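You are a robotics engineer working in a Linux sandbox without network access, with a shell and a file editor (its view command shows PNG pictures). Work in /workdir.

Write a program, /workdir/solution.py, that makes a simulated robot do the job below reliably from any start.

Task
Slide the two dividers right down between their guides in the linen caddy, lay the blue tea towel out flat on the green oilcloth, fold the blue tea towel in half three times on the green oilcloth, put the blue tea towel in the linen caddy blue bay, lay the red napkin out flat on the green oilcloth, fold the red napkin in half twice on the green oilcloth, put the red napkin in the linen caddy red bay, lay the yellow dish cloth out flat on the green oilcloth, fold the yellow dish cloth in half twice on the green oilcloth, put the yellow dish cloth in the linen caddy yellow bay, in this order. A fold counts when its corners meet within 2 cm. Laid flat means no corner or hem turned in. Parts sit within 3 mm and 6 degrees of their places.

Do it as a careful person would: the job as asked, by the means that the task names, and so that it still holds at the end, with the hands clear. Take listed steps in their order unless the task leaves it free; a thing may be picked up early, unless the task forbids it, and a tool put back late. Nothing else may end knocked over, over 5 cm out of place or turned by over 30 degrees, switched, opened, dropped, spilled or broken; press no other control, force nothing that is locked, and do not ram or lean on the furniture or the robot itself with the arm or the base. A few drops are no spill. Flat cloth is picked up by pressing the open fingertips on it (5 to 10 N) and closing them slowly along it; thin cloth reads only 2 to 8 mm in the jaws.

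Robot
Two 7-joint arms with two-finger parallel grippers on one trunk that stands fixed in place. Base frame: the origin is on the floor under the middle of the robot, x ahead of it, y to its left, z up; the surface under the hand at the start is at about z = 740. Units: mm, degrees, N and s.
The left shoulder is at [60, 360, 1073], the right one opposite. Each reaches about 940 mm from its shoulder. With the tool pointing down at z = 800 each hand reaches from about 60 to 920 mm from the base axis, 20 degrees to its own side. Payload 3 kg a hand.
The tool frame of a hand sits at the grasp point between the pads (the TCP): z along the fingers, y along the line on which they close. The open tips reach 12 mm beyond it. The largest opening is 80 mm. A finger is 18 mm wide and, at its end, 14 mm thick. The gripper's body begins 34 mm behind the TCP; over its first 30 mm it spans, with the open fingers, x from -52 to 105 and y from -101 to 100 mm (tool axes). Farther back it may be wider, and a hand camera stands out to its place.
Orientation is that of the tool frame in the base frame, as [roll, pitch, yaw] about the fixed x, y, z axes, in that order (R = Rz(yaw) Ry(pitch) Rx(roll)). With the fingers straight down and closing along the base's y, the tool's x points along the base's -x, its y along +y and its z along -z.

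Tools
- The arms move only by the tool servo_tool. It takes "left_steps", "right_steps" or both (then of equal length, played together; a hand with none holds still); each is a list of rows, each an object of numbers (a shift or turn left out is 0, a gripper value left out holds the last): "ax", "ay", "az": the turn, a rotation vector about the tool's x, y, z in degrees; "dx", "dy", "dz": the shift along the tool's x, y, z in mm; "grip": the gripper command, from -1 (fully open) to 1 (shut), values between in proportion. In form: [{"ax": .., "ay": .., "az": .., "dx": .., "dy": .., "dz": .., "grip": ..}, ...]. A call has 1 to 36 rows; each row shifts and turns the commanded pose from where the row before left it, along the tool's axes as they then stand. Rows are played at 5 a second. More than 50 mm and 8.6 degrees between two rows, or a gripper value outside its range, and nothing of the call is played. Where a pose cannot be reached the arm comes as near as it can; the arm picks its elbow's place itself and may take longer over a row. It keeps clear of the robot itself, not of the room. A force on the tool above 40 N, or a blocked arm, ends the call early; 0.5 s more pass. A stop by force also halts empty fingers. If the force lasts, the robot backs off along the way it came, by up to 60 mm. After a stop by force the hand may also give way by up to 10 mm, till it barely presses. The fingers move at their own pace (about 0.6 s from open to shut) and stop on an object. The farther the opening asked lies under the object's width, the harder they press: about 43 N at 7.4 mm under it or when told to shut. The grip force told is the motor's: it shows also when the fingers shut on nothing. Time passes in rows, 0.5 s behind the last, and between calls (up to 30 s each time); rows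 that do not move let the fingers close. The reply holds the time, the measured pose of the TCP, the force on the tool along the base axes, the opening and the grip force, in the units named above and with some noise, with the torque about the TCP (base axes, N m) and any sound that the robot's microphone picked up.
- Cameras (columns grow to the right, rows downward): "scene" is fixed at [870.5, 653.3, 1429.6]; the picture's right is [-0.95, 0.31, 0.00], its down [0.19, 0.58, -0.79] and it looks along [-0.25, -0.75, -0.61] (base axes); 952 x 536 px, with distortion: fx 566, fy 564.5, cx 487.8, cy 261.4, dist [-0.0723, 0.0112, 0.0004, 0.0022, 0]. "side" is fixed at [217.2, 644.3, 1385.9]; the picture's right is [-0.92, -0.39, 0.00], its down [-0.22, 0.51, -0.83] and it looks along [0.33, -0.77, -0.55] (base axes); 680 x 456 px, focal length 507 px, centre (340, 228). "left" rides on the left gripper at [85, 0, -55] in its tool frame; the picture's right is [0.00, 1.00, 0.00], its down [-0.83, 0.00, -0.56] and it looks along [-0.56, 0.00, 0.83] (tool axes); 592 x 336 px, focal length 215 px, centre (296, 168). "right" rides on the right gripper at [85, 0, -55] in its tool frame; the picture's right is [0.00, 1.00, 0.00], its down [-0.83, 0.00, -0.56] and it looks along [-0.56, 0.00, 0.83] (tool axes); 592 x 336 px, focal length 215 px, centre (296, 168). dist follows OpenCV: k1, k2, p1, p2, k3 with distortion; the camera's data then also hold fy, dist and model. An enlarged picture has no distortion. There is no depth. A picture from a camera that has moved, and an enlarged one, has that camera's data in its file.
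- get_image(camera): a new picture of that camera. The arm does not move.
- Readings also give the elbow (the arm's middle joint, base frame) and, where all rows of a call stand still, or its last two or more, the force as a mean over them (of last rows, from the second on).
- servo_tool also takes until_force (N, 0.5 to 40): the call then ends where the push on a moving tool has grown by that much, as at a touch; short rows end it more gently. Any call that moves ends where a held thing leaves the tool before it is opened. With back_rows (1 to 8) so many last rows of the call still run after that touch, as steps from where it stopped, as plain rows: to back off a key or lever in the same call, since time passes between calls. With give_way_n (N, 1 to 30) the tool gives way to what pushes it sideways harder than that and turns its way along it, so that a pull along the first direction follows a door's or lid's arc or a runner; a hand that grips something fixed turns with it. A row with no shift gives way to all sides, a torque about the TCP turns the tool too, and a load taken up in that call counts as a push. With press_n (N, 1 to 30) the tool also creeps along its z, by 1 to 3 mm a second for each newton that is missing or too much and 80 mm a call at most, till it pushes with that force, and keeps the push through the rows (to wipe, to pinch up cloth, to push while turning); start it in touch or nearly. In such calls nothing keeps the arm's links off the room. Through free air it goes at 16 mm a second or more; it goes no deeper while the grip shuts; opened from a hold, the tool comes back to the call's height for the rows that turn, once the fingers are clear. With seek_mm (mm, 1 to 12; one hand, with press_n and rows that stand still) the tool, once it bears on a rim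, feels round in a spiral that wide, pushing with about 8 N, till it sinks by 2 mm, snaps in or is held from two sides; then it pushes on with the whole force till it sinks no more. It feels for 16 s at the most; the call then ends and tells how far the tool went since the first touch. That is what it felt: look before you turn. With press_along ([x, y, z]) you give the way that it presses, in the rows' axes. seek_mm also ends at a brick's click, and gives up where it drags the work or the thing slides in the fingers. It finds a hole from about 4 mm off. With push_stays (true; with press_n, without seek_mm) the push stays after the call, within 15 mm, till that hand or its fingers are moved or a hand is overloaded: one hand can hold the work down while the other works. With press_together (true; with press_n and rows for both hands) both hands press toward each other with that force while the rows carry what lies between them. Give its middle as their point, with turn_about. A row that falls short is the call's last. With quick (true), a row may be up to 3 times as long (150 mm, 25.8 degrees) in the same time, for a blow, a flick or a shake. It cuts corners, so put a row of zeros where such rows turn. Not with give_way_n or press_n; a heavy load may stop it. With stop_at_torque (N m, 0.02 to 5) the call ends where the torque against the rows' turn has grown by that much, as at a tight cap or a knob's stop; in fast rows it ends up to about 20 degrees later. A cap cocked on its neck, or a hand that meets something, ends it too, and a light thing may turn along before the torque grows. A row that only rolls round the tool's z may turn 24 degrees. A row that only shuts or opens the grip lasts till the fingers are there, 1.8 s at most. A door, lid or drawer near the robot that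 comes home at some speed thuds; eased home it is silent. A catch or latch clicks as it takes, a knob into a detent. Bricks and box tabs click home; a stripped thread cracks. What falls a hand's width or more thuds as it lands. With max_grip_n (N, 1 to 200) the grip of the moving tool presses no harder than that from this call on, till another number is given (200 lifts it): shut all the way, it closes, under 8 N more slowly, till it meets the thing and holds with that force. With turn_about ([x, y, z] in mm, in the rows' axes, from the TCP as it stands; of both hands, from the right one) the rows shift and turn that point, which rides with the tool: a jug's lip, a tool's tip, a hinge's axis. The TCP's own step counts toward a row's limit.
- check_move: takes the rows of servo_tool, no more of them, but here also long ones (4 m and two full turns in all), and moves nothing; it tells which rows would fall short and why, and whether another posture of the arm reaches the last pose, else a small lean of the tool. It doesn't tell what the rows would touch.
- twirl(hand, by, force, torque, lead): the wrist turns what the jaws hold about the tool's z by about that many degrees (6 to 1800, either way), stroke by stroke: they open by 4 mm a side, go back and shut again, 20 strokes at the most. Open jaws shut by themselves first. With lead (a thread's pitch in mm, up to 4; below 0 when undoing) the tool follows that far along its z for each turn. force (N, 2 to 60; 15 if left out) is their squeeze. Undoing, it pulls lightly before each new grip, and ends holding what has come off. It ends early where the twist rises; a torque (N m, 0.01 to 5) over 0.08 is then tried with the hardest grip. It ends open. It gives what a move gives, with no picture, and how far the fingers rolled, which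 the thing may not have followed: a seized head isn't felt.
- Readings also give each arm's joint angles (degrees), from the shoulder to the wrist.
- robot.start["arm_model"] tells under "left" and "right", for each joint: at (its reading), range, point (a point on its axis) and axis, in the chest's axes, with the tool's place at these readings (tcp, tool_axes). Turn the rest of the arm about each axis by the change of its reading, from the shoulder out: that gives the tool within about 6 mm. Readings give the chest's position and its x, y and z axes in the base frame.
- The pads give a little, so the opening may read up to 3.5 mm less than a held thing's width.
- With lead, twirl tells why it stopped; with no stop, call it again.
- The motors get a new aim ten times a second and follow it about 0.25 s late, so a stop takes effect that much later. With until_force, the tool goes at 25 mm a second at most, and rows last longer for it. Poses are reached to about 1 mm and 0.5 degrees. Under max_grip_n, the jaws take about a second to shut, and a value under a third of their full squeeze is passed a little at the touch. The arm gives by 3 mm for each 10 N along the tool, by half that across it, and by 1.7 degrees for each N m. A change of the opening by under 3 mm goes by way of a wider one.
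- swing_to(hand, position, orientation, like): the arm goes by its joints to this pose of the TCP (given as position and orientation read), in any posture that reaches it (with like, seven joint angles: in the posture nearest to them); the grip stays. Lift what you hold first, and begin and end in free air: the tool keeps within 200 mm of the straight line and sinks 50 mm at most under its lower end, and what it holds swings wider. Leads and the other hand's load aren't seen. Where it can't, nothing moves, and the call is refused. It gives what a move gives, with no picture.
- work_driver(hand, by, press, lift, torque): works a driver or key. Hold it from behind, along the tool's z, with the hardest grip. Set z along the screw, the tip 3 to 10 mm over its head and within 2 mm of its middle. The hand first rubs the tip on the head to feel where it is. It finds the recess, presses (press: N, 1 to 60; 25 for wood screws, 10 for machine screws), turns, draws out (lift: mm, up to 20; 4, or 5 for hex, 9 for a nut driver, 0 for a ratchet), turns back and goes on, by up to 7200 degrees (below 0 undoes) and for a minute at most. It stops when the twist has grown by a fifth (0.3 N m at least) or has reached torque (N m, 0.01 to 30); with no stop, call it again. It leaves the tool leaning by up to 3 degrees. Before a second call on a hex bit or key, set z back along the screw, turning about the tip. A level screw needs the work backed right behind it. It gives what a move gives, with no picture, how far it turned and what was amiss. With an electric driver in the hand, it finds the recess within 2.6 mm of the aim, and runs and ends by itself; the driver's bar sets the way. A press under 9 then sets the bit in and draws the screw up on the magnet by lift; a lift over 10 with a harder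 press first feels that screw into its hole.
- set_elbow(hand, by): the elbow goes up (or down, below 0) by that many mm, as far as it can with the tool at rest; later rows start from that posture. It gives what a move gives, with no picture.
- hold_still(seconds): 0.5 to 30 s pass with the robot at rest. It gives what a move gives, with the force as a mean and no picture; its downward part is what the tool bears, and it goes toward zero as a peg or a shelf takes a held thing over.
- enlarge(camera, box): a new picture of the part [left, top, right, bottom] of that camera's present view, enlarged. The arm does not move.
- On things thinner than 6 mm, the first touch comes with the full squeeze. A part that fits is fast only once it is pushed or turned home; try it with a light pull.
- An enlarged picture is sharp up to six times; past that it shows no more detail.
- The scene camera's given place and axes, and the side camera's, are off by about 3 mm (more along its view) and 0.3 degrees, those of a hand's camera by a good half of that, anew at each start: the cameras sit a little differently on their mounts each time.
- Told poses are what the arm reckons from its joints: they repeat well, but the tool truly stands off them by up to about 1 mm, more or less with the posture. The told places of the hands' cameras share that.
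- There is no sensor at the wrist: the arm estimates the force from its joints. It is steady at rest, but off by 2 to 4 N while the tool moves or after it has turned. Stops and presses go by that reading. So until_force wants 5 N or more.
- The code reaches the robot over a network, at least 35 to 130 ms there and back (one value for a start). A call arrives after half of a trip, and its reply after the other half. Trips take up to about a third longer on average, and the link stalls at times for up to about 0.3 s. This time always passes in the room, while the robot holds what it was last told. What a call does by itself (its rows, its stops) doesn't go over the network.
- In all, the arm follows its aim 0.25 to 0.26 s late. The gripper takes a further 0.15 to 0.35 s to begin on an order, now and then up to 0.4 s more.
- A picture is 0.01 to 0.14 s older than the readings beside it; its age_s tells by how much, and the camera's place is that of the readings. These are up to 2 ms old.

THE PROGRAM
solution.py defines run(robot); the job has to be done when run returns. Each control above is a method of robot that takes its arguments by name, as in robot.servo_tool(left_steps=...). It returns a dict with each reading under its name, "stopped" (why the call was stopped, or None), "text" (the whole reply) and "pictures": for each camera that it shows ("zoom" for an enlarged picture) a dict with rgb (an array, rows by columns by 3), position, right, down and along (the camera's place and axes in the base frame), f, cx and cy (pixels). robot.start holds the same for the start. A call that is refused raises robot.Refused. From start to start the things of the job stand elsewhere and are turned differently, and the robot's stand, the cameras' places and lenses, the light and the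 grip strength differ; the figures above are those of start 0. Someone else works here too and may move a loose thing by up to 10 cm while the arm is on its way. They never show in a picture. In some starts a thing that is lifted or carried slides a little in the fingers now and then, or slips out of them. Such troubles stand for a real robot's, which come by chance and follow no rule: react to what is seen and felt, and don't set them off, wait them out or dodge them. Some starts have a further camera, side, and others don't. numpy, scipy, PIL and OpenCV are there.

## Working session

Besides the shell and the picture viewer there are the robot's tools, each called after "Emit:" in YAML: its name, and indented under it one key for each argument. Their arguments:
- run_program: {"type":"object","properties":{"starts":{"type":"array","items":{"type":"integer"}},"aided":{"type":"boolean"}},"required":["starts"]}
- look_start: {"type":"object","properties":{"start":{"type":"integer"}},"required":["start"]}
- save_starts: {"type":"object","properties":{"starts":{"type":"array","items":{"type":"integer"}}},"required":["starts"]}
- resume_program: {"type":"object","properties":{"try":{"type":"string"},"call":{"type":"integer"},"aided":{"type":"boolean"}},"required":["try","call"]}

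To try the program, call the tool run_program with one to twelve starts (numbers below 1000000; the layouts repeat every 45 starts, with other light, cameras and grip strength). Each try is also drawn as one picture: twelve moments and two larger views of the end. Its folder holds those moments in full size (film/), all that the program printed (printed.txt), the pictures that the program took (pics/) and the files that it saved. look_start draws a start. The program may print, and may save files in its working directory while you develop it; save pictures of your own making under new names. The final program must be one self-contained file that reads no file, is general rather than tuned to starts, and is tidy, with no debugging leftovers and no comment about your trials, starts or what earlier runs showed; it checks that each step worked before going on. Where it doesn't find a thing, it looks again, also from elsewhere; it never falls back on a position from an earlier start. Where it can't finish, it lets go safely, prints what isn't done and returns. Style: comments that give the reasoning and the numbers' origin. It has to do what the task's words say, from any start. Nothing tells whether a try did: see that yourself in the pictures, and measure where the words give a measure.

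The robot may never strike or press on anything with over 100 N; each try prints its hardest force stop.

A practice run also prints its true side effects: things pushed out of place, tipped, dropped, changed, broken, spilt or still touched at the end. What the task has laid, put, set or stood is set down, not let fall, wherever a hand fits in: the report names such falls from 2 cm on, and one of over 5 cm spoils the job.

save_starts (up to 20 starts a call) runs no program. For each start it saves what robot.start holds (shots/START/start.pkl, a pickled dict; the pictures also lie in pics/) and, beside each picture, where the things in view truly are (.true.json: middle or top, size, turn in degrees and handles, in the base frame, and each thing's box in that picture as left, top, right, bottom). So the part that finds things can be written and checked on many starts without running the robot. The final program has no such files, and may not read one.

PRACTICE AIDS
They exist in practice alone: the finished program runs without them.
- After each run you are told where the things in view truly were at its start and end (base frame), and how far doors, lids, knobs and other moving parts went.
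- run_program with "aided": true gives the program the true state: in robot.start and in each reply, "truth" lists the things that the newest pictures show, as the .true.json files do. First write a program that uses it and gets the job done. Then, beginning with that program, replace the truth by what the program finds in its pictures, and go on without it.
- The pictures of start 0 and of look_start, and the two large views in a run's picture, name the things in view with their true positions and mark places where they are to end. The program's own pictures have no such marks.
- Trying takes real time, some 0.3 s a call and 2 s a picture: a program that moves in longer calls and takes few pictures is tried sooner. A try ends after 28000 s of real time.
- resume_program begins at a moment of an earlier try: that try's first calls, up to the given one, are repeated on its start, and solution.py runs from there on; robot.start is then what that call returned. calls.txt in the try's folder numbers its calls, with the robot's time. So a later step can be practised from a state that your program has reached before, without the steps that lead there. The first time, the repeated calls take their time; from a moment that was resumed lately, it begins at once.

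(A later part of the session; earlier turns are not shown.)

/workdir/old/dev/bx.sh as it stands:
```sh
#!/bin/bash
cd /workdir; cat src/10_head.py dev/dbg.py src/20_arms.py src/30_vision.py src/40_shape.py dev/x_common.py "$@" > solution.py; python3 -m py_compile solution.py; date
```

```bash
cd /workdir; cat src/30_vision.py src/40_shape.py
```

```text
# ---------------------------------------------------------------------------------------------
# Pictures, and plans of the table made from them
# ---------------------------------------------------------------------------------------------

BLACK = np.float32([24, 22, 28])            # the cameras' raised black level, taken off before ratios


class Picture:
    """One picture with its camera; maps between pixels and the base frame."""

    def __init__(self, data, on_hand=True):
        self.rgb = data.get("rgb")
        self.position = np.asarray(data["position"], float)
        self.axes = np.array([data["right"], data["down"], data["along"]], float)
        self.focal = vec(data["f"], data.get("fy", data["f"]))
        self.centre = vec(data["cx"], data["cy"])
        self.distortion = data.get("dist")
        self.on_hand = on_hand

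    def slopes(self, points):
        local = (np.asarray(points) - self.position) @ self.axes.T
        return local[..., :2] / np.maximum(local[..., 2:], 1e-3)

    def pixels(self, points):
        slopes = self.slopes(points)
        if self.distortion is not None:
            k1, k2, p1, p2, k3 = self.distortion
            x, y = np.moveaxis(np.clip(slopes, -1.5, 1.5), -1, 0)
            r = x * x + y * y
            gain = 1 + r * (k1 + r * (k2 + r * k3))
            slopes = np.stack([x * gain + 2 * p1 * x * y + p2 * (r + 2 * x * x),
                               y * gain + 2 * p2 * x * y + p1 * (r + 2 * y * y)], -1)
        return slopes * self.focal + self.centre

    def sample(self, points):
        """The colours at a 2-D array of points, and which of them are in view."""
        spots = np.clip(self.pixels(points) - 0.5, -1e4, 1e4).astype(np.float32)
        height, width = self.rgb.shape[:2]
        seen = (spots >= 1).all(-1) & (spots <= (width - 2, height - 2)).all(-1)
        if self.on_hand:
            # The open fingers stand in the lower part of a hand's picture, on both sides.
            across, below = np.moveaxis(self.slopes(points), -1, 0)
            seen &= (below < 0.25) | (np.abs(across) < 0.33)
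        colours = cv2.remap(self.rgb.astype(np.float32), spots, None, cv2.INTER_LINEAR,
                            borderMode=cv2.BORDER_REPLICATE)
        return colours, seen


def hand_camera(stance):
    """The camera of a hand that stands so, by its given seat, without a picture."""
    right, down, along = np.array([[0, 1, 0], [-0.829, 0, -0.559], [-0.559, 0, 0.829]]) @ stance.axes.T
    return Picture(dict(position=stance.carry(CAMERA_SEAT), right=right, down=down, along=along,
                        f=215.0, cx=296.0, cy=168.0))


def viewpoint(xy, height, yaw=0.0, pitch=23.0):
    """The stance that puts a hand's camera so high over a place. At a pitch of 23 degrees the
    picture's part that is free of the fingers reaches equally far ahead and behind."""
    stance = Stance(at(xy, TABLE + height), yaw, -pitch * toward(yaw))
    return stance.moved(-stance.axes @ CAMERA_SEAT)


class Grid:
    """A raster over the table: rows run along x, columns along y."""

    def __init__(self, centre, half, cell=1.0):
        self.cell = cell
        self.origin = np.asarray(centre[:2], float) - half
        self.shape = tuple(int(round(2 * h / cell)) + 1 for h in half)
        self.xy = self.origin + cell * np.moveaxis(np.indices(self.shape), 0, -1)

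    def points(self, z):
        return np.dstack([self.xy, np.full(self.shape, float(z))])

    def corners(self, z):
        return self.points(z)[[0, 0, -1, -1], [0, -1, -1, 0]]

    def cells(self, xy):
        return (np.asarray(xy) - self.origin) / self.cell

    def read(self, raster, xy):
        index = np.moveaxis(self.cells(xy), -1, 0)
        return ndimage.map_coordinates(raster, index.reshape(2, -1), order=1, mode="nearest",
                                       output=float).reshape(index.shape[1:])

    def outline(self, mask):
        """The longest outer contour of a mask, anticlockwise seen from above."""
        contours, _ = cv2.findContours(mask.astype(np.uint8), cv2.RETR_EXTERNAL, cv2.CHAIN_APPROX_NONE)
        ring = self.origin + self.cell * max(contours, key=cv2.contourArea)[:, 0, ::-1]
        return ring if cv2.contourArea(ring.astype(np.float32), True) > 0 else ring[::-1]


def tint(colours):
    """log(red / green) and log(blue / green): these hold under shadow and exposure."""
    logs = np.log(np.maximum(colours - BLACK, 4.0))
    return logs[..., [0, 2]] - logs[..., 1:2]


def disc(radius):
    return cv2.getStructuringElement(cv2.MORPH_ELLIPSE, (2 * radius + 1, 2 * radius + 1))


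def opened(mask, radius):
    return cv2.morphologyEx(mask.astype(np.uint8), cv2.MORPH_OPEN, disc(radius)) > 0


def closed(mask, radius):
    return cv2.morphologyEx(mask.astype(np.uint8), cv2.MORPH_CLOSE, disc(radius)) > 0


def grown(mask, radius):
    return cv2.dilate(mask.astype(np.uint8), disc(radius)) > 0


def largest(mask):
    """The largest connected part of a mask, with its holes filled."""
    labels, count = ndimage.label(mask)
    if count == 0:
        return mask
    return ndimage.binary_fill_holes(labels == 1 + np.argmax(np.bincount(labels.ravel())[1:]))


# ---------------------------------------------------------------------------------------------
# What the outline of a cloth tells
# ---------------------------------------------------------------------------------------------

# ways: the directions of its two edges, away from it; runs: how far each stays straight;
# blunt: how far the outline stays behind the point where those edges would meet.
Vertex = namedtuple("Vertex", "xy angle ways runs blunt index")


def evenly(ring):
    """A closed outline, lightly smoothed, with a point at every millimetre."""
    ring = ndimage.gaussian_filter1d(ring, 1.2, axis=0, mode="wrap")
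    ring = np.vstack([ring, ring[:1]])
    way = np.r_[0, np.cumsum(np.linalg.norm(np.diff(ring, axis=0), axis=1))]
    steps = np.arange(0, way[-1], 1.0)
    return np.stack([np.interp(steps, way, ring[:, 0]), np.interp(steps, way, ring[:, 1])], -1)


def line_through(points):
    """The middle of the points and their direction, from the first toward the last."""
    middle = points.mean(0)
    way = np.linalg.svd(points - middle, full_matrices=False)[2][0]
    return middle, way * np.sign(way @ (points[-1] - points[0]) + 1e-9)


def straight_run(points):
    """How many of the points keep close to their chord; a hem waves by 2 to 3 mm."""
    for count in range(16, len(points), 4):
        chord = unit(points[count] - points[0])
        if np.abs((points[:count] - points[0]) @ left_of(chord)).max() > 2.5 + 0.012 * count:
            return count - 4
    return len(points)


def vertices_of(ring):
    """The convex corners of an anticlockwise outline."""
    ahead, behind = np.roll(ring, -16, 0) - ring, ring - np.roll(ring, 16, 0)
    turn = wrap(np.degrees(np.arctan2(*ahead.T[::-1]) - np.arctan2(*behind.T[::-1])))
    found = []
    for index in np.flatnonzero((turn > 28) & (turn == ndimage.maximum_filter1d(turn, 33, mode="wrap"))):
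        lines, runs = [], []
        for sense in (1, -1):
            points = ring[(index + sense * np.arange(6, min(520, len(ring) // 2))) % len(ring)]
            run = straight_run(points)
            lines.append(line_through(points[:int(np.clip(run - 6, 12, 70))]))
            runs.append(run + 3)
        (p, u), (q, v) = lines
        angle = math.degrees(math.acos(np.clip(u @ v, -1, 1)))
        meet = p + u * ((q - p) @ left_of(v)) / (u @ left_of(v)) if 25 < angle < 165 else ring[index]
        blunt = np.linalg.norm(ring[np.arange(index - 12, index + 13) % len(ring)] - meet, axis=1).min()
        found.append(Vertex(meet if blunt < 6 else ring[index], angle, (u, v), runs, blunt, index))
    return found


def inward(vertex):
    """The bisector, into the cloth; the first edge runs anticlockwise, with the cloth on its left."""
    return toward(heading(vertex.ways[0]) + vertex.angle / 2)


def squareness(vertex):
    """From 0 to 1: how much this looks like one of the cloth's own corners, lying free."""
    return float(np.clip(1.6 - abs(vertex.angle - 90) / 9, 0, 1) * np.clip(2.0 - vertex.blunt / 4, 0, 1)
                 * np.clip((min(vertex.runs) - 12) / 36, 0, 1))


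# A place to pinch: a point of the outline, the way from it into the cloth, and by how many
# degrees the jaws may close off that way.
Hold = namedtuple("Hold", "xy inward slack")
# Two places to spread a cloth by; hem: the length of the side whose ends they are, if they are.
Pair = namedtuple("Pair", "worth holds hem")


def tip_hold(vertex):
    return Hold(vertex.xy, inward(vertex), 60)


def hem_hold(ring, vertex, edge, way, along=13.0):
    """Across an edge that leaves a vertex by `way`; a whole finger's width lies on the cloth."""
    point = ring[np.linalg.norm(ring - vertex.xy - way * along, axis=1).argmin()]
    return Hold(point, left_of(way) * (1, -1)[edge], 20)


def pairs_of(ring, vertices, cloth, last_holds):
    """The pairs worth trying. Hung from two neighbouring corners, a cloth falls open. Hung from a
    corner and any other point, it lies folded once, along a line through that corner, and one of
    that corner's hems then shows in full in the outline, with a right angle at its other end.
    So the best bet is a straight edge as long as a side that ends in a right angle. The edge
    between the last holds is a fold, and what trailed farthest behind them is a corner."""
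    behind = {v.index: 0.0 for v in vertices}
    if len(last_holds) == 2:
        depths = [abs((v.xy - last_holds[0]) @ left_of(unit(last_holds[1] - last_holds[0]))) for v in vertices]
        behind = {v.index: depth / max(max(depths), 100.0) for v, depth in zip(vertices, depths)}
    pairs = []
    for u, v in itertools.permutations(vertices, 2):
        length, way = dist(u.xy, v.xy), unit(v.xy - u.xy)
        if length < 170:
            continue
        stretch = ring[np.arange(u.index + 30, u.index + max((v.index - u.index) % len(ring) - 30, 31)) % len(ring)]
        straight = np.clip(2.0 - np.abs((stretch - u.xy) @ left_of(way)).max() / (8 + 0.03 * length), 0, 1)
        side = cloth.width if length < 1.05 * cloth.width else cloth.length
        square = sorted([squareness(u) * (u.ways[0] @ way > 0.95), squareness(v) * (v.ways[1] @ way < -0.95)])
        trailing = max(behind[u.index], behind[v.index])
        stale = len(last_holds) == 2 and trailing < 0.3
        if straight > 0 and length < 1.05 * side and not stale:
            whole = length > 0.84 * side
            sure = min(1.0, 0.2 + 0.55 * square[1] + 0.15 * square[0] + 0.4 * trailing ** 2) * straight
            gain = (1.0 if whole else 0.85 * length / side) * (1.0 if side == cloth.length else 0.8)
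            holds = [hem_hold(ring, end, edge, sense * way) if end.angle > 72 and whole else tip_hold(end)
                     for edge, (end, sense) in enumerate(((u, 1), (v, -1)))]
            pairs.append(Pair(0.3 + 0.7 * sure * gain, holds, side if whole else None))
        if u.index < v.index:
            # Held by opposite corners, a square lies doubled with no corner free to take.
            doubles = cloth.length == cloth.width and length > 1.25 * cloth.width
            worth = 0.2 + 0.08 * (squareness(u) + squareness(v)) + 0.2 * length / cloth.length + 0.1 * trailing
            pairs.append(Pair(worth - 0.2 * doubles - 0.3 * stale, [tip_hold(u), tip_hold(v)], None))
    for u, v in itertools.permutations(vertices, 2):
        for edge in (0, 1):
            if squareness(u) > 0.4 and u.runs[edge] > 85 and dist(u.xy, v.xy) > 1.15 * cloth.width:
                pairs.append(Pair(0.48 + 0.05 * squareness(v), [hem_hold(ring, u, edge, u.ways[edge], 70), tip_hold(v)], None))
    return pairs


class Frame:
    """The four straight sides that an outline would have without its dents. Corner k lies
    between the sides k - 1 and k; side 0 is the far one, then come left, near and right."""

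    def __init__(self, ring):
        centre, size, angle = cv2.minAreaRect(ring.astype(np.float32))
        self.ring = ring
        self.normals, self.offsets = [], []
        for side in range(4):
            normal = toward(wrap(angle, 0, 90) + 90 * side)
            depth, along = ((ring - centre) @ np.array([normal, left_of(normal)]).T).T
            chosen = (depth > 0.5 * depth.max()) & (np.abs(along) < 0.8 * along.max())
            for slack in (12, 6, 3, 3):
                slope, offset = np.polyfit(along[chosen], depth[chosen], 1)
                chosen &= depth > offset + slope * along - slack
            self.normals.append(unit(normal - slope * left_of(normal)))
            self.offsets.append(self.normals[-1] @ (centre + offset * normal))
        self.corners = np.array([np.linalg.solve([self.normals[k - 1], self.normals[k]],
                                                 [self.offsets[k - 1], self.offsets[k]]) for k in range(4)])
        self.centre = self.corners.mean(0)
        self.lengths = np.linalg.norm(np.roll(self.corners, -1, 0) - self.corners, axis=1)

    def missing(self, points):
        """How far the outline stays inside these points of the frame."""
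        contour = self.ring.astype(np.float32)
        return np.array([max(0.0, -cv2.pointPolygonTest(contour, tuple(map(float, p)), True)) for p in points])

    def along(self, side, shares):
        first, second = self.corners[side], self.corners[(side + 1) % 4]
        return first + np.outer(shares, second - first)

    def dent(self, side):
        """The deepest dent in a side, away from its corners, and where it is."""
        points = self.along(side, np.linspace(0.15, 0.85, 15))
        depths = self.missing(points)
        return depths.max(), points[depths.argmax()]

    @property
    def skew(self):
        return abs(dist(*self.corners[::2]) - dist(*self.corners[1::2]))
```

```bash
cd /workdir; cat src/50_bench.py
```

```text
# ---------------------------------------------------------------------------------------------
# The table: where the oilcloth and the cloths are, and where the hands may go
# ---------------------------------------------------------------------------------------------

# Sizes as the cloths measure in a picture when they lie flat.
Cloth = namedtuple("Cloth", "name colour length width folds")
CLOTHS = (Cloth("blue tea towel", "blue", 414.0, 294.0, 3),
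          Cloth("red napkin", "red", 291.0, 291.0, 2),
          Cloth("yellow dish cloth", "yellow", 255.0, 255.0, 2))


def green(tints):
    """Only the oilcloth has less red and less blue than green, in any light."""
    return (tints[..., 0] < -0.08) & (tints[..., 1] < -0.05)


def dyed(tints, on_green):
    """Which cloth each cell shows, by its tint against the oilcloth's. Wood reads about
    (0.42, 0), so on the bare table red and yellow have to stand out further."""
    red, blue = np.moveaxis(tints, -1, 0)
    return {"blue": (blue > 0.18) & (red < 0.36),
            "red": (red > np.where(on_green, 0.45, 0.7)) & (blue > -0.05),
            "yellow": (red > 0.2) & (red < 0.62) & (blue < np.where(on_green, 0.05, -0.15))}


class Sight:
    """One cloth as it lies: its outline, and how far each place is from the other things."""

    def __init__(self, grid, mask, blocked):
        self.grid, self.mask = grid, mask
        self.area = float(mask.sum()) * grid.cell ** 2
        self.ring = evenly(grid.outline(mask))
        self.vertices = vertices_of(self.ring)
        self.clearance = ndimage.distance_transform_edt(~blocked) * grid.cell

    def room(self, points):
        return self.grid.read(self.clearance, np.atleast_2d(points)).min()


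class Bench:
    CRUISE = TOUCH + 100.0                  # the hand's underside clears everything on the table
    HIGH_EDGE = TABLE + 58.0                # the dividers stand 52 mm over the table

    def __init__(self, robot):
        self.arms = Arms(robot)
        self.middle = self.half = None      # of the oilcloth
        self.caddy_edge = None              # the y at which the caddy begins
        self.stand = None                   # the middle of the dividers' stand
        self.white = {}                     # the oilcloth's tint in each hand's camera

    def zoom(self, hand, points):
        """An enlarged picture, from a hand's camera, of the part that holds these points."""
        pixels = hand_camera(self.arms.stance(hand)).pixels(points)
        box = np.r_[np.clip(pixels.min(0), 0, (560, 316)), np.clip(pixels.max(0), (32, 20), (592, 336))]
        reply = self.arms.call("enlarge", camera=hand, box=[int(edge) for edge in box])
        return Picture(reply["pictures"]["zoom"])

    def find_oilcloth(self):
        """Looks from high over the middle of the arms' reach, then again from over what it found."""
        guesses = [vec(520, 0), vec(520, -180), vec(660, 0), vec(400, 0), vec(520, 180)]
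        for _ in range(8):
            guess = guesses.pop(0)
            self.arms.move({hand: eased_reach(hand, viewpoint(guess + (0, SIDE[hand] * 190), 490))
                            for hand in HANDS}, gap=80)
            grid = Grid(guess, (330, 460), 1.5)
            tints, mask = {}, np.zeros(grid.shape, bool)
            for hand in HANDS:
                colours, seen = self.zoom(hand, grid.corners(TABLE)).sample(grid.points(TABLE))
                tints[hand] = tint(cv2.GaussianBlur(colours, (0, 0), 1.0))
                tints[hand][~seen] = 0.0
                mask |= green(tints[hand])
            mask = opened(mask, 3)
            if mask.sum() * grid.cell ** 2 > 4e4:
                low, high = np.percentile(grid.xy[mask & largest(mask)], (0.5, 99.5), axis=0)
                middle, half = (low + high) / 2, (high - low) / 2 + 1.5
                if abs(middle[0] - guess[0]) < 25 and abs(middle[1] - guess[1]) < 120:
                    self.middle, self.half = middle, half
                    self.white = {hand: np.median(t[mask & green(t)], axis=0) for hand, t in tints.items()}
                    return
                guesses.insert(0, middle)
            if not guesses:
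                break
        raise Trouble("the oilcloth was not found")

    def lookout(self, hand):
        """Where a hand waits, with all of the oilcloth in its camera's view."""
        return eased_reach(hand, viewpoint(self.middle + (0, SIDE[hand] * 190), 450))

    def aside(self, hand):
        """Where a hand leaves the whole oilcloth to the other; the right one has a wall beside it."""
        return viewpoint(self.middle + (-30, 380 if hand == "left" else -320), 480)

    def withdraw(self):
        """Both hands rise, open and go to their lookouts; if they hinder each other, they part first."""
        for attempt in range(4):
            now = self.arms.stances()
            apart = unit(now["left"].xy - now["right"].xy) * 25.0 * attempt
            legs = [{hand: eased_reach(hand, stance.moved(SIDE[hand] * apart).level(max(stance.spot[2], self.CRUISE)))
                     for hand, stance in now.items()}]
            goal = {hand: self.lookout(hand) for hand in HANDS}
            if attempt:
                legs += [{hand: goal[hand]} for hand in (HANDS if attempt % 2 else HANDS[::-1])]
            if all(dist(now[hand].spot, goal[hand].spot) < 5 and self.arms.gap(hand) > 75 for hand in HANDS):
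                break
            try:
                tracks = self.arms.route([(leg, 550.0) for leg in legs + [goal]])
                low = [any(track[row].spot[2] < self.CRUISE - 1 for track in tracks.values())
                       for row in range(len(tracks["left"]))]
                self.arms.follow(tracks, np.where(low, max(map(self.arms.gap, HANDS)), 80).clip(0, 80))
                break
            except Trouble as trouble:
                say('WITHDRAW', trouble)                                                    #DBG
                if attempt == 3:
                    raise trouble
        for hand in HANDS:
            self.arms.raise_elbow(hand)

    def see(self, cloth, hands=HANDS, centre=None, height=TABLE + 2.0):
        """The cloth as these hands' cameras see it from where they are, or None. What stands up
        from the table is seen displaced, each camera its own way; only what all see is kept."""
        grid = Grid(self.middle if centre is None else centre, (250, 290))
        offset = grid.xy - self.middle
        on_green = (np.abs(offset) < self.half - 3).all(-1)
        # The table ends 15 mm before the oilcloth; the stand's corners lie 67 mm from its middle.
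        barred = (grid.xy[..., 1] < self.caddy_edge) | (offset[..., 0] < -self.half[0] - 22)
        near_stand = np.linalg.norm(grid.xy - self.stand, axis=-1) < 67
        mine, others = ~barred, np.zeros(grid.shape, bool)
        plans = []                                                                          #DBG
        for hand in hands:
            colours, seen = self.zoom(hand, grid.corners(TABLE)).sample(grid.points(height))
            plans.append(colours.clip(0, 255).astype(np.uint8))                             #DBG
            masks = dyed(tint(cv2.GaussianBlur(colours, (0, 0), 0.8)) - self.white[hand], on_green & ~near_stand)
            mine &= closed(opened(masks.pop(cloth.colour) & seen & ~barred, 1), 2)
            for mask in masks.values():
                others |= opened(mask & seen, 3)
        mine = largest(mine)
        if mine.sum() < 0.06 * cloth.length * cloth.width:
            return None
        sight = Sight(grid, mine, barred | near_stand | (others & ~grown(mine, 6)))
        dbg_sight(self, cloth, sight, plans)                                                #DBG
        return sight

    def look(self, cloth):
        self.withdraw()
        return self.see(cloth)

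    def fits(self, hand, stance):
        """In reach, with the hand's body clear of the table and of the caddy."""
        rim = stance.carry(HAND_RIM)
        over_caddy = rim[:, 1] < self.caddy_edge + 8
        return reaches(hand, stance) and (rim[:, 2] > np.where(over_caddy, self.HIGH_EDGE, TABLE + 18)).all()
```

```bash
cd /workdir; cat src/60_spread.py
```

```text
# ---------------------------------------------------------------------------------------------
# Laying a cloth out flat
# ---------------------------------------------------------------------------------------------

# stance: with the open tips just over the cloth; inward: the way to the finger that stands still.
Grasp = namedtuple("Grasp", "stance inward cost")
JAWS = 44.0                                 # the opening for a pinch
BITE = 38.0                                 # how much of an edge it takes up, as a loop in the jaws


def skimming(stance, gap, clearance):
    """The stance at the height where its lowest finger tip clears the table by so much."""
    tips = stance.carry([[x, y, 12] for x in (-7, 7) for y in (-gap / 2 - 11, gap / 2 + 11)])
    return stance.moved(UP * (TABLE + clearance - tips[:, 2].min()))


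class Spreader:
    def __init__(self, bench):
        self.bench, self.arms = bench, bench.arms
        self.chance = np.random.default_rng(0)      # varies the choice when one keeps failing
        self.last_holds = []

    # ----- pinching

    def grasps(self, hand, hold, sight):
        """The ways in which a hand can pinch a hold, the easiest first."""
        centre = hold.xy + hold.inward * (BITE - JAWS / 2)
        easy = heading(outward(hand, centre)) - SIDE[hand] * 35
        found = []
        for off in (0, 20, -20, 40, -40, 60, -60):
            way = turned(hold.inward, off)
            if abs(off) > hold.slack or sight.room(centre + np.outer((-29, 0, 29), way)) < 13:
                continue
            for yaw in (wrap(heading(way) + 90, easy), wrap(heading(way) - 90, easy)):
                for pitch in (0, 10, -10, 20, -20):
                    stance = skimming(Stance(at(centre, TOUCH), yaw, pitch * toward(yaw)), JAWS, LAYER)
                    if self.bench.fits(hand, stance) and self.bench.fits(hand, stance.moved(way * JAWS / 2)):
                        found.append(Grasp(stance, way, abs(off) / 25 + abs(yaw - easy) / 90 + abs(pitch) / 12))
                        break
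        return sorted(found, key=lambda grasp: grasp.cost)

    def close_on(self, grasps, jaws, press):
        """Presses and closes slowly. The hand shifts so that the inner finger stands still and
        holds the cloth; otherwise two hands would pull it out of each other's jaws."""
        self.arms.grip(grasps, [jaws] * 2, press_n=press)
        now = self.arms.stances(grasps)
        gaps = [jaws - step for step in (3.5, 7, 10.5, 14, 18, 22, 27, 33)] + [0, 0]
        stopped = self.arms.play({hand: [now[hand].moved(grasp.inward * (jaws - gap) / 2) for gap in gaps]
                                  for hand, grasp in grasps.items()}, gaps, press_n=press)
        say('pinch', [f"{h[0]} z{now[h].spot[2] - 752:.1f}>{self.arms.stance(h).spot[2] - 752:.1f} g{self.arms.gap(h)}" for h in grasps])   #DBG
        if stopped:
            raise Trouble(stopped)

    def holding(self, hand):
        return 0.9 < self.arms.gap(hand) < 25

    def pinch(self, grasps):
        """Takes hold, and returns the stances. Shut on nothing, the jaws read 0; where they read
        6 mm or more, the cloth stands edgewise between them and will not bear a pull."""
        stances = {hand: grasp.stance for hand, grasp in grasps.items()}
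        over = {hand: eased_reach(hand, stance.level(self.bench.CRUISE)) for hand, stance in stances.items()}
        self.arms.follow(self.arms.route([(over, 550), (each(stances, lambda s: s.moved(UP * 30)), 350),
                                          (each(stances, lambda s: s.moved(UP * 6)), 120)]), JAWS)
        self.close_on(grasps, JAWS, 7)
        first = [self.arms.gap(h) for h in grasps]                                          #DBG
        jammed = [hand for hand in grasps if self.arms.gap(hand) > 6]
        if jammed:
            self.arms.follow({hand: [self.arms.stance(hand).moved(UP * 4)] * 4 for hand in jammed})
            jammed = [hand for hand in jammed if self.arms.gap(hand) > 6]
        second = [self.arms.gap(h) for h in grasps]                                         #DBG
        again = {hand: grasp for hand, grasp in grasps.items() if hand in jammed or not self.holding(hand)}
        if again:
            deeper = {hand: grasp.stance.moved(grasp.inward * 5) for hand, grasp in again.items()}
            self.arms.grip(again, [JAWS + 10])
            self.arms.move(each(self.arms.stances(again), lambda s: s.moved(UP * 25)),
                           each(deeper, lambda s: s.moved(UP * 25)), each(deeper, lambda s: s.moved(UP * 6)), speed=150)
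            self.close_on(again, JAWS + 10, 9)
        rec('pinch', first=first, second=second, last=[self.arms.gap(h) for h in grasps])  #DBG
        if not all(map(self.holding, grasps)):
            raise Trouble("the pinch missed")
        return self.arms.stances(grasps)

    def let_go(self):
        """Ends a move that went wrong: what is still held is lowered onto the oilcloth first."""
        for hand in HANDS:
            stance = self.arms.stance(hand)
            if self.holding(hand) and stance.spot[2] > TOUCH + 30:
                try:
                    if self.holding(OTHER[hand]):
                        self.arms.grip([OTHER[hand]], [JAWS])
                    self.arms.move({OTHER[hand]: self.bench.aside(OTHER[hand])}, speed=300)
                    goal = self.bench.middle + (0, SIDE[hand] * 40)
                    over = eased_reach(hand, Stance(at(goal, max(stance.spot[2], TOUCH + 200)), -SIDE[hand] * 30))
                    self.arms.move({hand: over}, {hand: eased_reach(hand, Stance(at(goal, TOUCH + 35), over.yaw))}, speed=250)
                except Trouble as trouble:
                    say('LETGO', trouble)                                                   #DBG
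                    continue
        self.arms.grip(HANDS, [JAWS])
        self.last_holds = []

    # ----- with one hand

    def drape(self, cloth, sight, hands=HANDS, noise=0.2):
        """Lifts the cloth by one tip and trails it across the oilcloth: that draws it out, with a
        corner at the trailing end, and gives two hands room to work."""
        choices = []
        for vertex, hand in itertools.product(sight.vertices, hands):
            # Off the oilcloth, only the side of a heap that faces it is known to be free.
            beyond = max(0.0, vertex.xy[1] - max(sight.ring[:, 1].mean() + 30, self.bench.middle[1] + self.bench.half[1]))
            for grasp in self.grasps(hand, tip_hold(vertex), sight)[:1]:
                worth = 2 * squareness(vertex) - vertex.angle / 90 - 0.3 * grasp.cost - beyond / 5
                choices.append((worth + self.chance.normal(0, noise), hand, grasp))
        if not choices or max(choice[0] for choice in choices) < -4:
            depth = ndimage.distance_transform_edt(sight.mask)
            inside = sight.grid.xy[np.unravel_index(depth.argmax(), depth.shape)]
            choices = [(-grasp.cost, hand, grasp) for hand in hands for angle in (0, 90)
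                       for grasp in self.grasps(hand, Hold(inside - 16 * toward(angle), toward(angle), 40), sight)[:1]]
        if not choices:
            raise Trouble(f"the {cloth.name} is out of reach")
        _, hand, grasp = max(choices, key=lambda choice: choice[0])
        dbg_draw({hand: grasp}, 'drape')                                                    #DBG
        self.arms.move({OTHER[hand]: self.bench.aside(OTHER[hand])}, speed=550)
        held = self.pinch({hand: grasp})[hand]
        drop = 0.9 * math.hypot(cloth.length, cloth.width)
        yaw = -SIDE[hand] * 30 + self.chance.uniform(-40, 40)
        start = Stance(at(self.bench.middle + (40, SIDE[hand] * 165), TABLE + drop), yaw)
        end = Stance(at(self.bench.middle + (-50, -SIDE[hand] * 180), TOUCH + 12), yaw)
        for goal, seconds in ((held.level(TABLE + 0.9 * drop), 1.4), (start, 1.4), (end, 2.4)):
            self.arms.glide({hand: eased_reach(hand, goal, 20)}, seconds)
        self.arms.grip([hand], [JAWS])
        self.last_holds = []

    # ----- with two hands

    def abreast(self, yaws, x, z, width):
        """Both hands side by side over the oilcloth, their cameras outward. Next to the caddy
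        the right hand leans, which lifts its camera over the rim."""
        stances = {}
        for hand in HANDS:
            # Right of the oilcloth is the caddy; on its left the other cloths may reach onto it.
            y = self.bench.middle[1] - 8 + SIDE[hand] * width / 2
            lean = -12.0 * np.clip((self.bench.caddy_edge + 135 - y) / 15, 0, 1)
            stances[hand] = eased_reach(hand, Stance(vec(x, y, z), yaws[hand], (0, lean)))
        return stances

    @staticmethod
    def wheeled(start, goal, share):
        """Between two places of both hands, turning about their middle so that they keep apart."""
        stances = {hand: start[hand].blend(goal[hand], share) for hand in HANDS}
        old, new = (ends["left"].xy - ends["right"].xy for ends in (start, goal))
        line = toward(heading(old) + wrap(heading(new) - heading(old)) * share)
        line *= np.interp(share, (0, 1), (np.linalg.norm(old), np.linalg.norm(new)))
        middle = (stances["left"].xy + stances["right"].xy) / 2
        return {hand: eased_reach(hand, stance.moved(middle + SIDE[hand] * line / 2 - stance.xy))
                for hand, stance in stances.items()}

    @staticmethod
    def hanging_yaws(stances):
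        """The yaws that keep both holds untwisted once the hands are abreast, as far as the hands'
        bodies allow, and how many degrees are left over."""
        twist = wrap(90 - heading(stances["left"].xy - stances["right"].xy))
        wanted = {hand: SIDE[hand] * (stance.yaw + twist) for hand, stance in stances.items()}
        least = 45 if dist(stances["left"].xy, stances["right"].xy) > 240 else 70
        yaws = {hand: float(np.clip(yaw, -180 + least, -least)) for hand, yaw in wanted.items()}
        return ({hand: SIDE[hand] * yaws[hand] for hand in HANDS},
                sum(abs(yaws[hand] - wanted[hand]) for hand in HANDS))

    def workable(self, grasps):
        """Whether the arms stay apart on the way to these grasps, in them and on the way up."""
        down = {hand: grasp.stance for hand, grasp in grasps.items()}
        shut = {hand: grasp.stance.moved(grasp.inward * JAWS / 2) for hand, grasp in grasps.items()}
        if min(room_between(down), room_between(shut)) < 24:
            return False
        aloft = self.abreast(self.hanging_yaws(shut)[0], self.bench.middle[0], TOUCH + 300,
                             dist(shut["left"].xy, shut["right"].xy))
        ways = [{hand: self.bench.lookout(hand).blend(down[hand].level(self.bench.CRUISE), share) for hand in HANDS}
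                for share in (0.5, 0.75)] + [self.wheeled(shut, aloft, share) for share in (0.33, 0.66, 1)]
        return min(map(room_between, ways)) > 14

    def choose(self, pairs, sight, noise):
        """The best pair that the hands can take, with their grasps, or None."""
        best, best_worth = None, 0.0
        ranked = sorted(((pair.worth + self.chance.normal(0, noise), pair) for pair in pairs), key=lambda p: -p[0])
        for worth, pair in ranked[:14]:
            if worth < best_worth:
                break
            choices = []
            for left, right in (pair.holds, pair.holds[::-1]):
                twist = abs(wrap(90 - heading(left.xy - right.xy)))
                if twist < 115:
                    for both in itertools.product(self.grasps("left", left, sight)[:5], self.grasps("right", right, sight)[:5]):
                        grasps = dict(zip(HANDS, both))
                        wring = self.hanging_yaws(each(grasps, lambda grasp: grasp.stance))[1]
                        choices.append((worth - 0.02 * (both[0].cost + both[1].cost + twist / 60 + wring / 30), grasps))
            for worth, grasps in sorted(choices, key=lambda choice: -choice[0])[:12]:
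                if worth > best_worth and self.workable(grasps):
                    best, best_worth = (pair, grasps), worth
        return best

    def spread(self, cloth, pair, grasps):
        """Lifts the cloth by two holds, pulls it taut and trails it onto the oilcloth, toward the robot."""
        middle, half = self.bench.middle, self.bench.half
        held = self.pinch(grasps)
        yaws = self.hanging_yaws(held)[0]
        width = dist(held["left"].xy, held["right"].xy)

        def hanging_length():
            if pair.hem:
                return cloth.length + cloth.width - pair.hem - BITE / 2
            # The wider the holds are apart, the nearer they are to a diagonal, and the less hangs.
            return float(np.clip(cloth.length + cloth.width - width - 30, 0.72 * cloth.width, cloth.length + 20))

        up = {hand: eased_reach(hand, stance.moved(UP * 110)) for hand, stance in held.items()}
        self.arms.glide(up, 0.8)
        top = TOUCH + hanging_length() + 35
        aloft = self.abreast(yaws, middle[0] + 30, top, width - 4)
        self.arms.trace(lambda share: self.wheeled(up, aloft, share), 1.8)
        # The hands part till the cloth pulls back, and no farther than the oilcloth has room for.
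        widest = min(pair.hem + 5 if pair.hem else math.hypot(cloth.length, cloth.width), 2 * half[1] - 60)
        if widest > width:
            taut = self.abreast(yaws, middle[0] + 30, top, widest)
            self.arms.play(self.arms.route([(taut, 40)]), until_force=6)
        say('taut', [self.arms.gap(h) for h in HANDS], round(dist(*[s.xy for s in self.arms.stances().values()])))   #DBG
        if not all(map(self.holding, HANDS)):
            raise Trouble("the cloth slipped out")
        width = dist(*[stance.xy for stance in self.arms.stances().values()]) - 6
        length = hanging_length()
        # The hem meets the table at a shallow angle and is drawn on, or it would be tucked under.
        centre = np.clip(520, middle[0] - 20, middle[0] + 5)
        last = max(centre - length / 2 + BITE - 12, middle[0] - half[0] + 45)
        first = min(last + length + 55, middle[0] + half[0] + 10)
        top, low = TOUCH + length + 15, TOUCH + opt('low', 4, 6)
        self.arms.glide(self.abreast(yaws, first, top, width), 1.2)
        self.arms.trace(lambda share: self.abreast(yaws, first + (last - first) * share,
                                                   np.interp(share, (0, 0.22, 1), (top, top - 42, low)), width), opt('pace', 1.8, 2.8))
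        self.release(vec(-1, 0), LAYER if pair.hem else 2 * LAYER, opt('release', 0, 1, 1, 2, 2) if pair.hem else 2)
        self.last_holds = [self.abreast(yaws, last, low, width)[hand].xy for hand in HANDS]

    def release(self, onward, thickness, mode, hands=HANDS):
        """Opens and brushes on over the edge, which the pinch has left standing up."""
        now = self.arms.stances(hands)
        if mode == 0:                                                                       #DBG
            return self.arms.grip(hands, [JAWS])                                            #DBG
        gap = 28.0 if mode == 2 else 40.0
        if mode == 1:
            self.arms.grip(hands, [gap])
        steps = [(7, 14), (14, 28), (14, 28)] * (mode == 2) + [(gap / 2 + s, gap) for s in range(-10 if mode == 1 else 12, 50, 12)]
        self.arms.follow({hand: [skimming(eased_reach(hand, stance.moved(onward * shift), 12), opening, thickness + 2.0)
                                 for shift, opening in steps] for hand, stance in now.items()},
                         [opening for _, opening in steps])

    # ----- smoothing

    def brush(self, sight, strokes, thickness=LAYER):
        """Passes the shut tips along each stroke, 2 mm over the cloth: that lays down what stands
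        up, where a touch would drag the cloth along."""
        for start, end in sorted(strokes, key=lambda stroke: -stroke[1][1]):
            points = [p for p in np.linspace(start, end, int(dist(start, end) / 14) + 2)]
            while len(points) > 2 and sight.room(points[-1]) < 16:
                points.pop()
            for hand, yaw, lean in itertools.product(HANDS if end[1] > self.bench.middle[1] else HANDS[::-1], (0, 90), (0, -12)):
                track = [skimming(eased_reach(hand, Stance(at(p, TOUCH), -SIDE[hand] * yaw, (0, lean)), 20), 0, thickness + 2.0)
                         for p in points]
                if sight.room(points) >= 16 and all(self.bench.fits(hand, stance) for stance in track):
                    break
            else:
                continue
            over = {hand: eased_reach(hand, track[0].level(self.bench.CRUISE - 30)), OTHER[hand]: self.bench.aside(OTHER[hand])}
            legs = [(over, 550), ({hand: track[0].moved(UP * 12)}, 300), ({hand: track[0]}, 60)]
            legs += [({hand: stance}, 100) for stance in track[1:]] + [({hand: track[-1].moved(UP * 60)}, 300)]
            self.arms.follow(self.arms.route(legs), 0)

    @staticmethod
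    def flaws(cloth, frame):
        """The strokes that would lay down what is missing from the outline, with how much that is."""
        found = []
        for corner, missing in zip(frame.corners, frame.missing(frame.corners)):
            if missing > 7:
                way = unit(corner - frame.centre)
                found.append((missing, corner - way * (2 * missing + 32), corner + way * 8))
        wanted = (cloth.length, cloth.width) if frame.lengths[0] > frame.lengths[1] else (cloth.width, cloth.length)
        for side, normal in enumerate(frame.normals):
            depth, point = frame.dent(side)
            if depth > 8:
                found.append((depth, point - normal * (2 * depth + 28), point + normal * 10))
            # A side that is too short has a hem turned in, or standing, at one of its ends.
            short = wanted[side % 2] - frame.lengths[side]
            if short > 12:
                for end, way in zip(frame.along(side, (0, 1)), (-left_of(normal), left_of(normal))):
                    found.append((short, end - way * (short + 30) - normal * 16, end + way * (short + 5) - normal * 16))
        return found

    def lay_flat(self, cloth, rounds=30):
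        """Returns the sight of the cloth once it lies flat on the oilcloth."""
        brushed, best_share, stuck = 0, 0.0, 0
        for _ in range(rounds):
            try:
                sight = self.bench.look(cloth)
                off = sight is None or (np.abs(sight.ring - self.bench.middle) > self.bench.half).any(-1).mean() > 0.5
                if off:
                    self.fetch(cloth)
                    continue
                share = sight.area / (cloth.length * cloth.width)
                stuck = 0 if share > min(best_share + 0.05, 0.75) else stuck + 1
                best_share = max(share, best_share)
                pairs = pairs_of(sight.ring, sight.vertices, cloth, self.last_holds)
                if share > 0.75:
                    frame = Frame(sight.ring)
                    flaws = self.flaws(cloth, frame)
                    lengthwise = cloth.length == cloth.width or frame.lengths[0] > frame.lengths[1]
                    dbg_frame(frame, flaws)                                                 #DBG
                    if not flaws and lengthwise and frame.skew < 16:
                        dbg_draw({}, 'FLAT')                                                #DBG
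                        return sight
                    if flaws and brushed < 1 and share > 0.84 and lengthwise:
                        brushed += 1
                        dbg_draw({}, 'brush', flaws)                                        #DBG
                        self.brush(sight, [flaw[1:] for flaw in flaws if flaw[0] < 45])
                        continue
                    pairs = self.side_pairs(cloth, sight, frame) + [pair._replace(worth=pair.worth - 0.3) for pair in pairs]
                brushed = 0
                choice = self.choose(pairs, sight, 0.02 + 0.03 * stuck) if stuck < 4 and share > 0.28 or stuck == 1 else None
                if choice:
                    dbg_draw(choice[1], f"{'A' if choice[0].hem else 'D'}{choice[0].worth:.2f}")   #DBG
                    self.spread(cloth, *choice)
                else:
                    self.drape(cloth, sight, noise=0.2 + 0.2 * stuck)
                    best_share = 0.0
            except Trouble as trouble:
                say('TROUBLE', trouble); D.opt['trouble'] = str(trouble)[:60]               #DBG
                self.let_go()
        raise Trouble(f"the {cloth.name} could not be laid flat")

    @staticmethod
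    def side_pairs(cloth, sight, frame):
        """For a cloth that lies nearly open: its sides, the soundest first. Trailing it by the far
        side also turns it over, which brings what is tucked under to the top."""
        missing = frame.missing(frame.corners)
        pairs = []
        for side, normal in enumerate(frame.normals):
            hem = min(cloth.length, cloth.width, key=lambda size: abs(size - frame.lengths[side]))
            if hem != cloth.length:
                continue
            ends = missing[[side, (side + 1) % 4]]
            holds = []
            for corner, gone, way in zip(frame.along(side, (0, 1)), ends, (left_of(normal), -left_of(normal))):
                point = corner + way * (13 + 1.3 * max(0.0, gone - 8))
                while frame.missing([point])[0] > 1 and dist(point, corner) < 150:
                    point = point - normal * 2
                holds.append(Hold(point, -normal, 0))
            worth = 1.3 + 0.25 * normal[0] - 0.008 * (ends.sum() + frame.dent(side)[0])
            pairs.append(Pair(worth, holds, hem))
        return pairs

    def fetch(self, cloth):
        """Finds a cloth that lies beside the oilcloth, and drapes it over that."""
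        middle, half = self.bench.middle, self.bench.half
        for hand, offset in (("left", (30, half[1] + 110)), ("left", (-70, half[1] + 180)), ("left", (180, half[1] + 150)),
                             ("right", (half[0], 0))):
            self.arms.move({OTHER[hand]: self.bench.aside(OTHER[hand]), hand: eased_reach(hand, viewpoint(middle + offset, 450, 0, 18))}, gap=80)
            sight = self.bench.see(cloth, [hand], middle + offset + (30, -30), TABLE + 10)
            if sight:
                return self.drape(cloth, sight, [hand])
        raise Trouble(f"the {cloth.name} was not found")
```

```bash
cd /workdir; cat dev/dbg.py dev/x_fold.py dev/e14.py; cat dev/bx.sh
```

```text
import os, re, time, json, pickle, traceback
np.set_printoptions(precision=1,suppress=True,linewidth=200)
class D:
    truth=None; t0=time.time(); k=0; t=0; n=0; log=None; opt={}; last=None; frame=None
    start=int((re.findall(r'start(\d+)',os.getcwd()) or [0])[-1]); rng=np.random.default_rng([start,int((re.findall(r'runs/(\d+)',os.getcwd()) or [0])[-1])])
def say(*a):
    if D.log is None: D.log=open('log.txt','w',buffering=1)
    print(f'[{D.n} t={D.t:.0f} r={time.time()-D.t0:.0f}]',*a,file=D.log)
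def rec(kind,**k):
    with open('rec.jsonl','a') as f: f.write(json.dumps(dict(kind=kind,call=D.n,t=D.t,pic=D.k,**k),default=lambda x:np.asarray(x).tolist())+'\n')
def opt(key,*values):
    D.opt[key]=values[D.rng.integers(len(values))]; return D.opt[key]
def dbg_call(arms,tool,reply):
    D.n+=1; D.t=reply.get('time_s',D.t)
    if 'truth' in reply: D.truth=reply['truth']
    s=reply.get('stopped')
    if s and 'as much as' not in s: say('STOP',tool,re.sub(r'stopped in |; the comm.*|\(the readings.*','',s)[:110],*[np.round(reply.get(h+k)).astype(int).tolist() for h in HANDS for k in ('_position','_joint angles')])
    if tool=='servo_tool':
        for k,v in reply.items():
            if 'short' in k or 'sound' in k or 'heard' in k: say('NOTE',k,str(v)[:160])
def thing(name):
    t=[t for t in D.truth or [] if t['name']==name]; return t[0] if t else None
def own(name):
    t=thing(name); return np.zeros((0,3)) if t is None else np.array(t['own_corners'])
def tell(name):
    t=thing(name)
    return '' if t is None else f"own {[[int(x) for x in c] for c in t['own_corners']]} open {t['lies_open']} top {t['top_z']}".replace(', ',',')
def snap(tag,rgb):
    D.k+=1; cv2.imwrite(f'v{D.k:03d}_{tag}.jpg',np.ascontiguousarray(rgb[:,:,::-1]),[cv2.IMWRITE_JPEG_QUALITY,90])
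def dbg_sight(bench,cloth,sight,plans):
    D.last=(bench,cloth,sight,plans,thing(cloth.name)); D.frame=None; share=sight.area/cloth.length/cloth.width
    say('look',D.k+1,f'{share:.2f}',tell(cloth.name)); rec('look',name=cloth.colour,share=share,truth=thing(cloth.name),opt=D.opt); D.opt={}
def dbg_frame(frame,flaws):
    D.frame=frame; rec('frame',lengths=frame.lengths,corners=frame.corners,missing=frame.missing(frame.corners),dents=[frame.dent(k)[0] for k in range(4)],skew=frame.skew,flaws=len(flaws))
def dbg_draw(grasps,text,strokes=()):
    bench,cloth,s,plans,truth=D.last; g=s.grid; im=plans[0].copy(); px=lambda q:tuple(int(x) for x in g.cells(q[:2])[::-1]); D.opt['act']=text
    cv2.polylines(im,[np.int32([px(q) for q in s.ring])],True,(255,255,0),1)
    if D.frame is not None: cv2.polylines(im,[np.int32([px(q) for q in D.frame.corners])],True,(255,255,255),1)
    else:
        for v in s.vertices: cv2.putText(im,f'{v.angle:.0f}',px(v.xy-inward(v)*16+vec(5,-10)),0,0.6,(255,255,255) if squareness(v)<0.5 else (0,255,0),1+(squareness(v)>0.5))
    for c in truth['own_corners'] if truth else []: cv2.circle(im,px(c),5,(0,255,255) if c[2]<747 else (255,128,0),-1)
    for h,p in grasps.items():
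        p=getattr(p,'stance',p); d=left_of(toward(p.yaw)); cv2.line(im,px(p.xy-d*20),px(p.xy+d*20),(255,0,255) if h=='left' else (255,0,0),4)
    for f in strokes: cv2.arrowedLine(im,px(f[-2]),px(f[-1]),(0,255,0),2)
    cv2.putText(im,f'{s.area/cloth.length/cloth.width:.2f} {text}',(150,26),0,0.9,(255,255,255),2); snap('look',im)
    pickle.dump(dict(plans=[cv2.imencode('.jpg',p,[1,95])[1] for p in plans],ring=s.ring,origin=g.origin,truth=truth,O=bench.middle,name=cloth.name),open(f'look{D.k:03d}.pkl','wb'))
def closeup(b,sight,tag):
    lo,hi=sight.ring.min(0)-15,sight.ring.max(0)+15
    for h in HANDS: snap(tag,b.zoom(h,[[x,y,745] for x in (lo[0],hi[0]) for y in (lo[1],hi[1])]).rgb)
def tipshot(b,hands):
    for h in hands: snap('t',b.arms.call('enlarge',camera=h,box=[146,120,446,290])['pictures']['zoom']['rgb'])
def mid_fold(sp,cloth,F,layers):
    b,a=sp.bench,sp.arms; c=F.centre
    if layers==1:
        u=F.normals[0]-F.normals[2]; u=unit(u); L=(F.lengths[1]+F.lengths[3])/2; G=40; press=7; st={}
        for h,side in (('left',1),('right',3)):
            p=F.along(side,[0.5])[0]-F.normals[side]*(22 if F.lengths[0]>350 else 14); yaw=heading(left_of(u)*-SIDE[h])
            for pitch in (0,-12,10,20):
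                st[h]=skimming(Stance(at(p,TOUCH),yaw,pitch*toward(yaw)),G,2)
                if b.fits(h,st[h]): break
        d=vec(-1,0); steps=5
    else:
        u=unit(F.normals[1]-F.normals[3]); L=(F.lengths[0]+F.lengths[2])/2; G=opt('G',50,70); press=opt('press',7,14,22); steps=opt('steps',4,8)
        c=(F.along(0,[0.5])[0]+F.along(2,[0.5])[0])/2; st={'right':skimming(Stance(at(c,TOUCH),heading(u)-90),G,2*layers)}; d=vec(0,1); a.move({'left':b.aside('left')})
    dbg_draw(st,f'M{layers}'); hands=list(st)
    a.follow(a.route([(each(st,lambda s:s.level(b.CRUISE)),550),(each(st,lambda s:s.moved(UP*25)),350),(each(st,lambda s:s.moved(UP*6)),120)]),G)
    a.grip(hands,[G,G],press_n=press); a.grip(hands,[G-x for x in np.linspace(4,G*0.7,steps)]+[0,0],press_n=press); D.opt['gaps']=[a.gap(h) for h in hands]
    if not all(map(sp.holding,hands)): raise Trouble('fold pinch missed')
    H=L/2+15; turn=wrap(heading(d)-heading(u),0,180)
    def placed(mid,height,angle):
        return {h:eased_reach(h,Stance(at(mid+turned(x.xy-c,angle),TOUCH+height),x.yaw+angle,x.lean)) for h,x in st.items()}
    a.trace(lambda t:placed(c,5+(H-5)*t,0),1.4); b.zoom(hands[0],[[c[0]+x,c[1]+y,741] for x in (-120,120) for y in (-120,120)]); D.opt['up']=own(cloth.name); D.opt['upgap']=[a.gap(h) for h in hands]
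    run=opt('run',60,120); end=b.middle+vec(0,-8); e=end+d*(L/4-12 if layers>1 else L/4+10); s=e-d*(L/2+run-20)
    a.trace(lambda t:placed(c+(s-c)*t,H,turn*t),1.2); low=2*layers*2+3; k=run/dist(s,e)
    a.trace(lambda t:placed(s+(e-s)*t,np.interp(t,(0,k,1),(H,H-45,low)),turn),opt('pace',1.4,2.4)); D.opt.update(d=d,L=L,pad=e)
    sp.release(d,4*layers,2,hands)
def page_fold(sp,cloth,F,layers):
    b,a=sp.bench,sp.arms; bite=opt('bite',26,38); grasps={}; goals={}
    if layers==1:
        for h,k,t in (('left',1,2),('right',0,3)):
            n=F.normals[0]; side=-SIDE[h]*left_of(n)*(22 if F.lengths[0]>350 and h=='right' else 13); p=F.corners[k]+side-n*(bite-22); yaw=heading(-SIDE[h]*left_of(n))
            for pitch in (0,-12,10,20):
                s=skimming(Stance(at(p,TOUCH),yaw,pitch*toward(yaw)),44,2)
                if b.fits(h,s): break
            grasps[h]=Grasp(s,-n,0); goals[h]=F.corners[t]+side
        d=F.normals[2]
    else:
        n=F.normals[1]; p=F.along(1,[0.5])[0]-n*(bite-22); lean=opt('scoop',0.6,1.0)*math.degrees(math.atan(2*layers/55))
        s=skimming(Stance(at(p,TOUCH),heading(n)-90,-n*lean),44,2); grasps={'right':Grasp(s,-n,0)}; goals={'right':F.along(3,[0.5])[0]}; d=F.normals[3]; a.move({'left':b.aside('left')})
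    dbg_draw(grasps,f'P{layers}'); hands=list(grasps); held=sp.pinch(grasps); D.opt['gaps']=[a.gap(h) for h in hands]; tipshot(b,hands)
    short=opt('short',10,22); low=2*layers*2+3; arc=opt('arc',0.65,0.9); ends={h:Stance(at(goals[h]-d*short,TOUCH+low),held[h].yaw+wrap(heading(-d)-heading(n)),held[h].lean if layers==1 else (0,0)) for h in hands}
    span=np.mean([dist(held[h].xy,ends[h].xy) for h in hands])
    def curve(t):
        z=arc*span/2*(1-(math.hypot(2*t-1,0.15)-0.15)/(math.hypot(1,0.15)-0.15))*0.92
        return {h:eased_reach(h,held[h].blend(ends[h],t).moved(UP*z)) for h in hands}
    a.trace(curve,3.0); tipshot(b,hands); D.opt.update(d=d,pad=[ends[h].xy for h in hands],laid=own(cloth.name))
    sp.release(d,4*layers,opt('release',1,2),hands)
def folds(sp,cloth,sight):
    b=sp.bench
    for k in range(cloth.folds):
        layers=2**k; F=Frame(sight.ring); D.frame=F; before=own(cloth.name); a0=sight.area; how=opt('how','M','P')
        (mid_fold if how=='M' else page_fold)(sp,cloth,F,layers); o=dict(D.opt); sp.last_holds=[]
        sight=b.look(cloth); G=Frame(sight.ring); D.frame=G; closeup(b,sight,'f'); c=own(cloth.name)
        e=[round(x) for x in sorted(dist(c[i,:2],c[j,:2]) for i,j in itertools.combinations(range(4),2))]
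        rec('fold',name=cloth.colour,layers=layers,opt=o,before=before,after=c,errs=e,l0=F.lengths,l1=G.lengths,c0=F.corners,c1=G.corners,ratio=sight.area/a0,missing=G.missing(G.corners),top=thing(cloth.name)['top_z'])
        say('fold',how,layers,e,round(sight.area/a0,2))
        if not 0.42<sight.area/a0<0.64: break
    dbg_draw({},'done')
def main(robot):
    b=Bench(robot); a=b.arms; sp=Spreader(b); D.truth=robot.start.get('truth'); b.find_oilcloth(); b.caddy_edge=b.middle[1]-252
    a.call('get_image',camera='right'); b.stand=vec(*(thing('divider stand') or thing('divider'))['centre'][:2]); say('oil',b.middle,b.half,b.white)
    cloth=CLOTHS[{3:0,12:0,15:0,18:0,37:0,7:1,16:1,2:1,29:1,5:2,20:2,23:2}.get(D.start,D.start%3)]
    if cloth.colour!='blue':
        c=vec(*thing('blue tea towel')['centre']); a.move({'left':b.aside('left')}); s=Stance(at(c,760)); a.move({'right':s.level(850)},{'right':s},speed=250); sp.close_on({'right':Grasp(s,vec(0,0),0)},80,7)
        q=b.middle+(-90,-350); a.move({'right':s.level(1100)},{'right':Stance(at(q,1100))},{'right':Stance(at(q,840))}); a.grip(['right'],[80])
    while D.t<850:
        try:
            sight=sp.lay_flat(cloth,8); rec('flat')
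            try: folds(sp,cloth,sight)
            except Trouble as e: say('TROUBLE',e); rec('foldtrouble',opt=D.opt,why=str(e)); sp.let_go()
        except Trouble as e: say('GIVEUP',e); D.t+=10
def run(robot):
    try: main(robot)
    except Exception: say(traceback.format_exc())
#!/bin/bash
cd /workdir; cat src/10_head.py dev/dbg.py src/[2-6]*.py "$@" > solution.py; python3 -m py_compile solution.py; date
```

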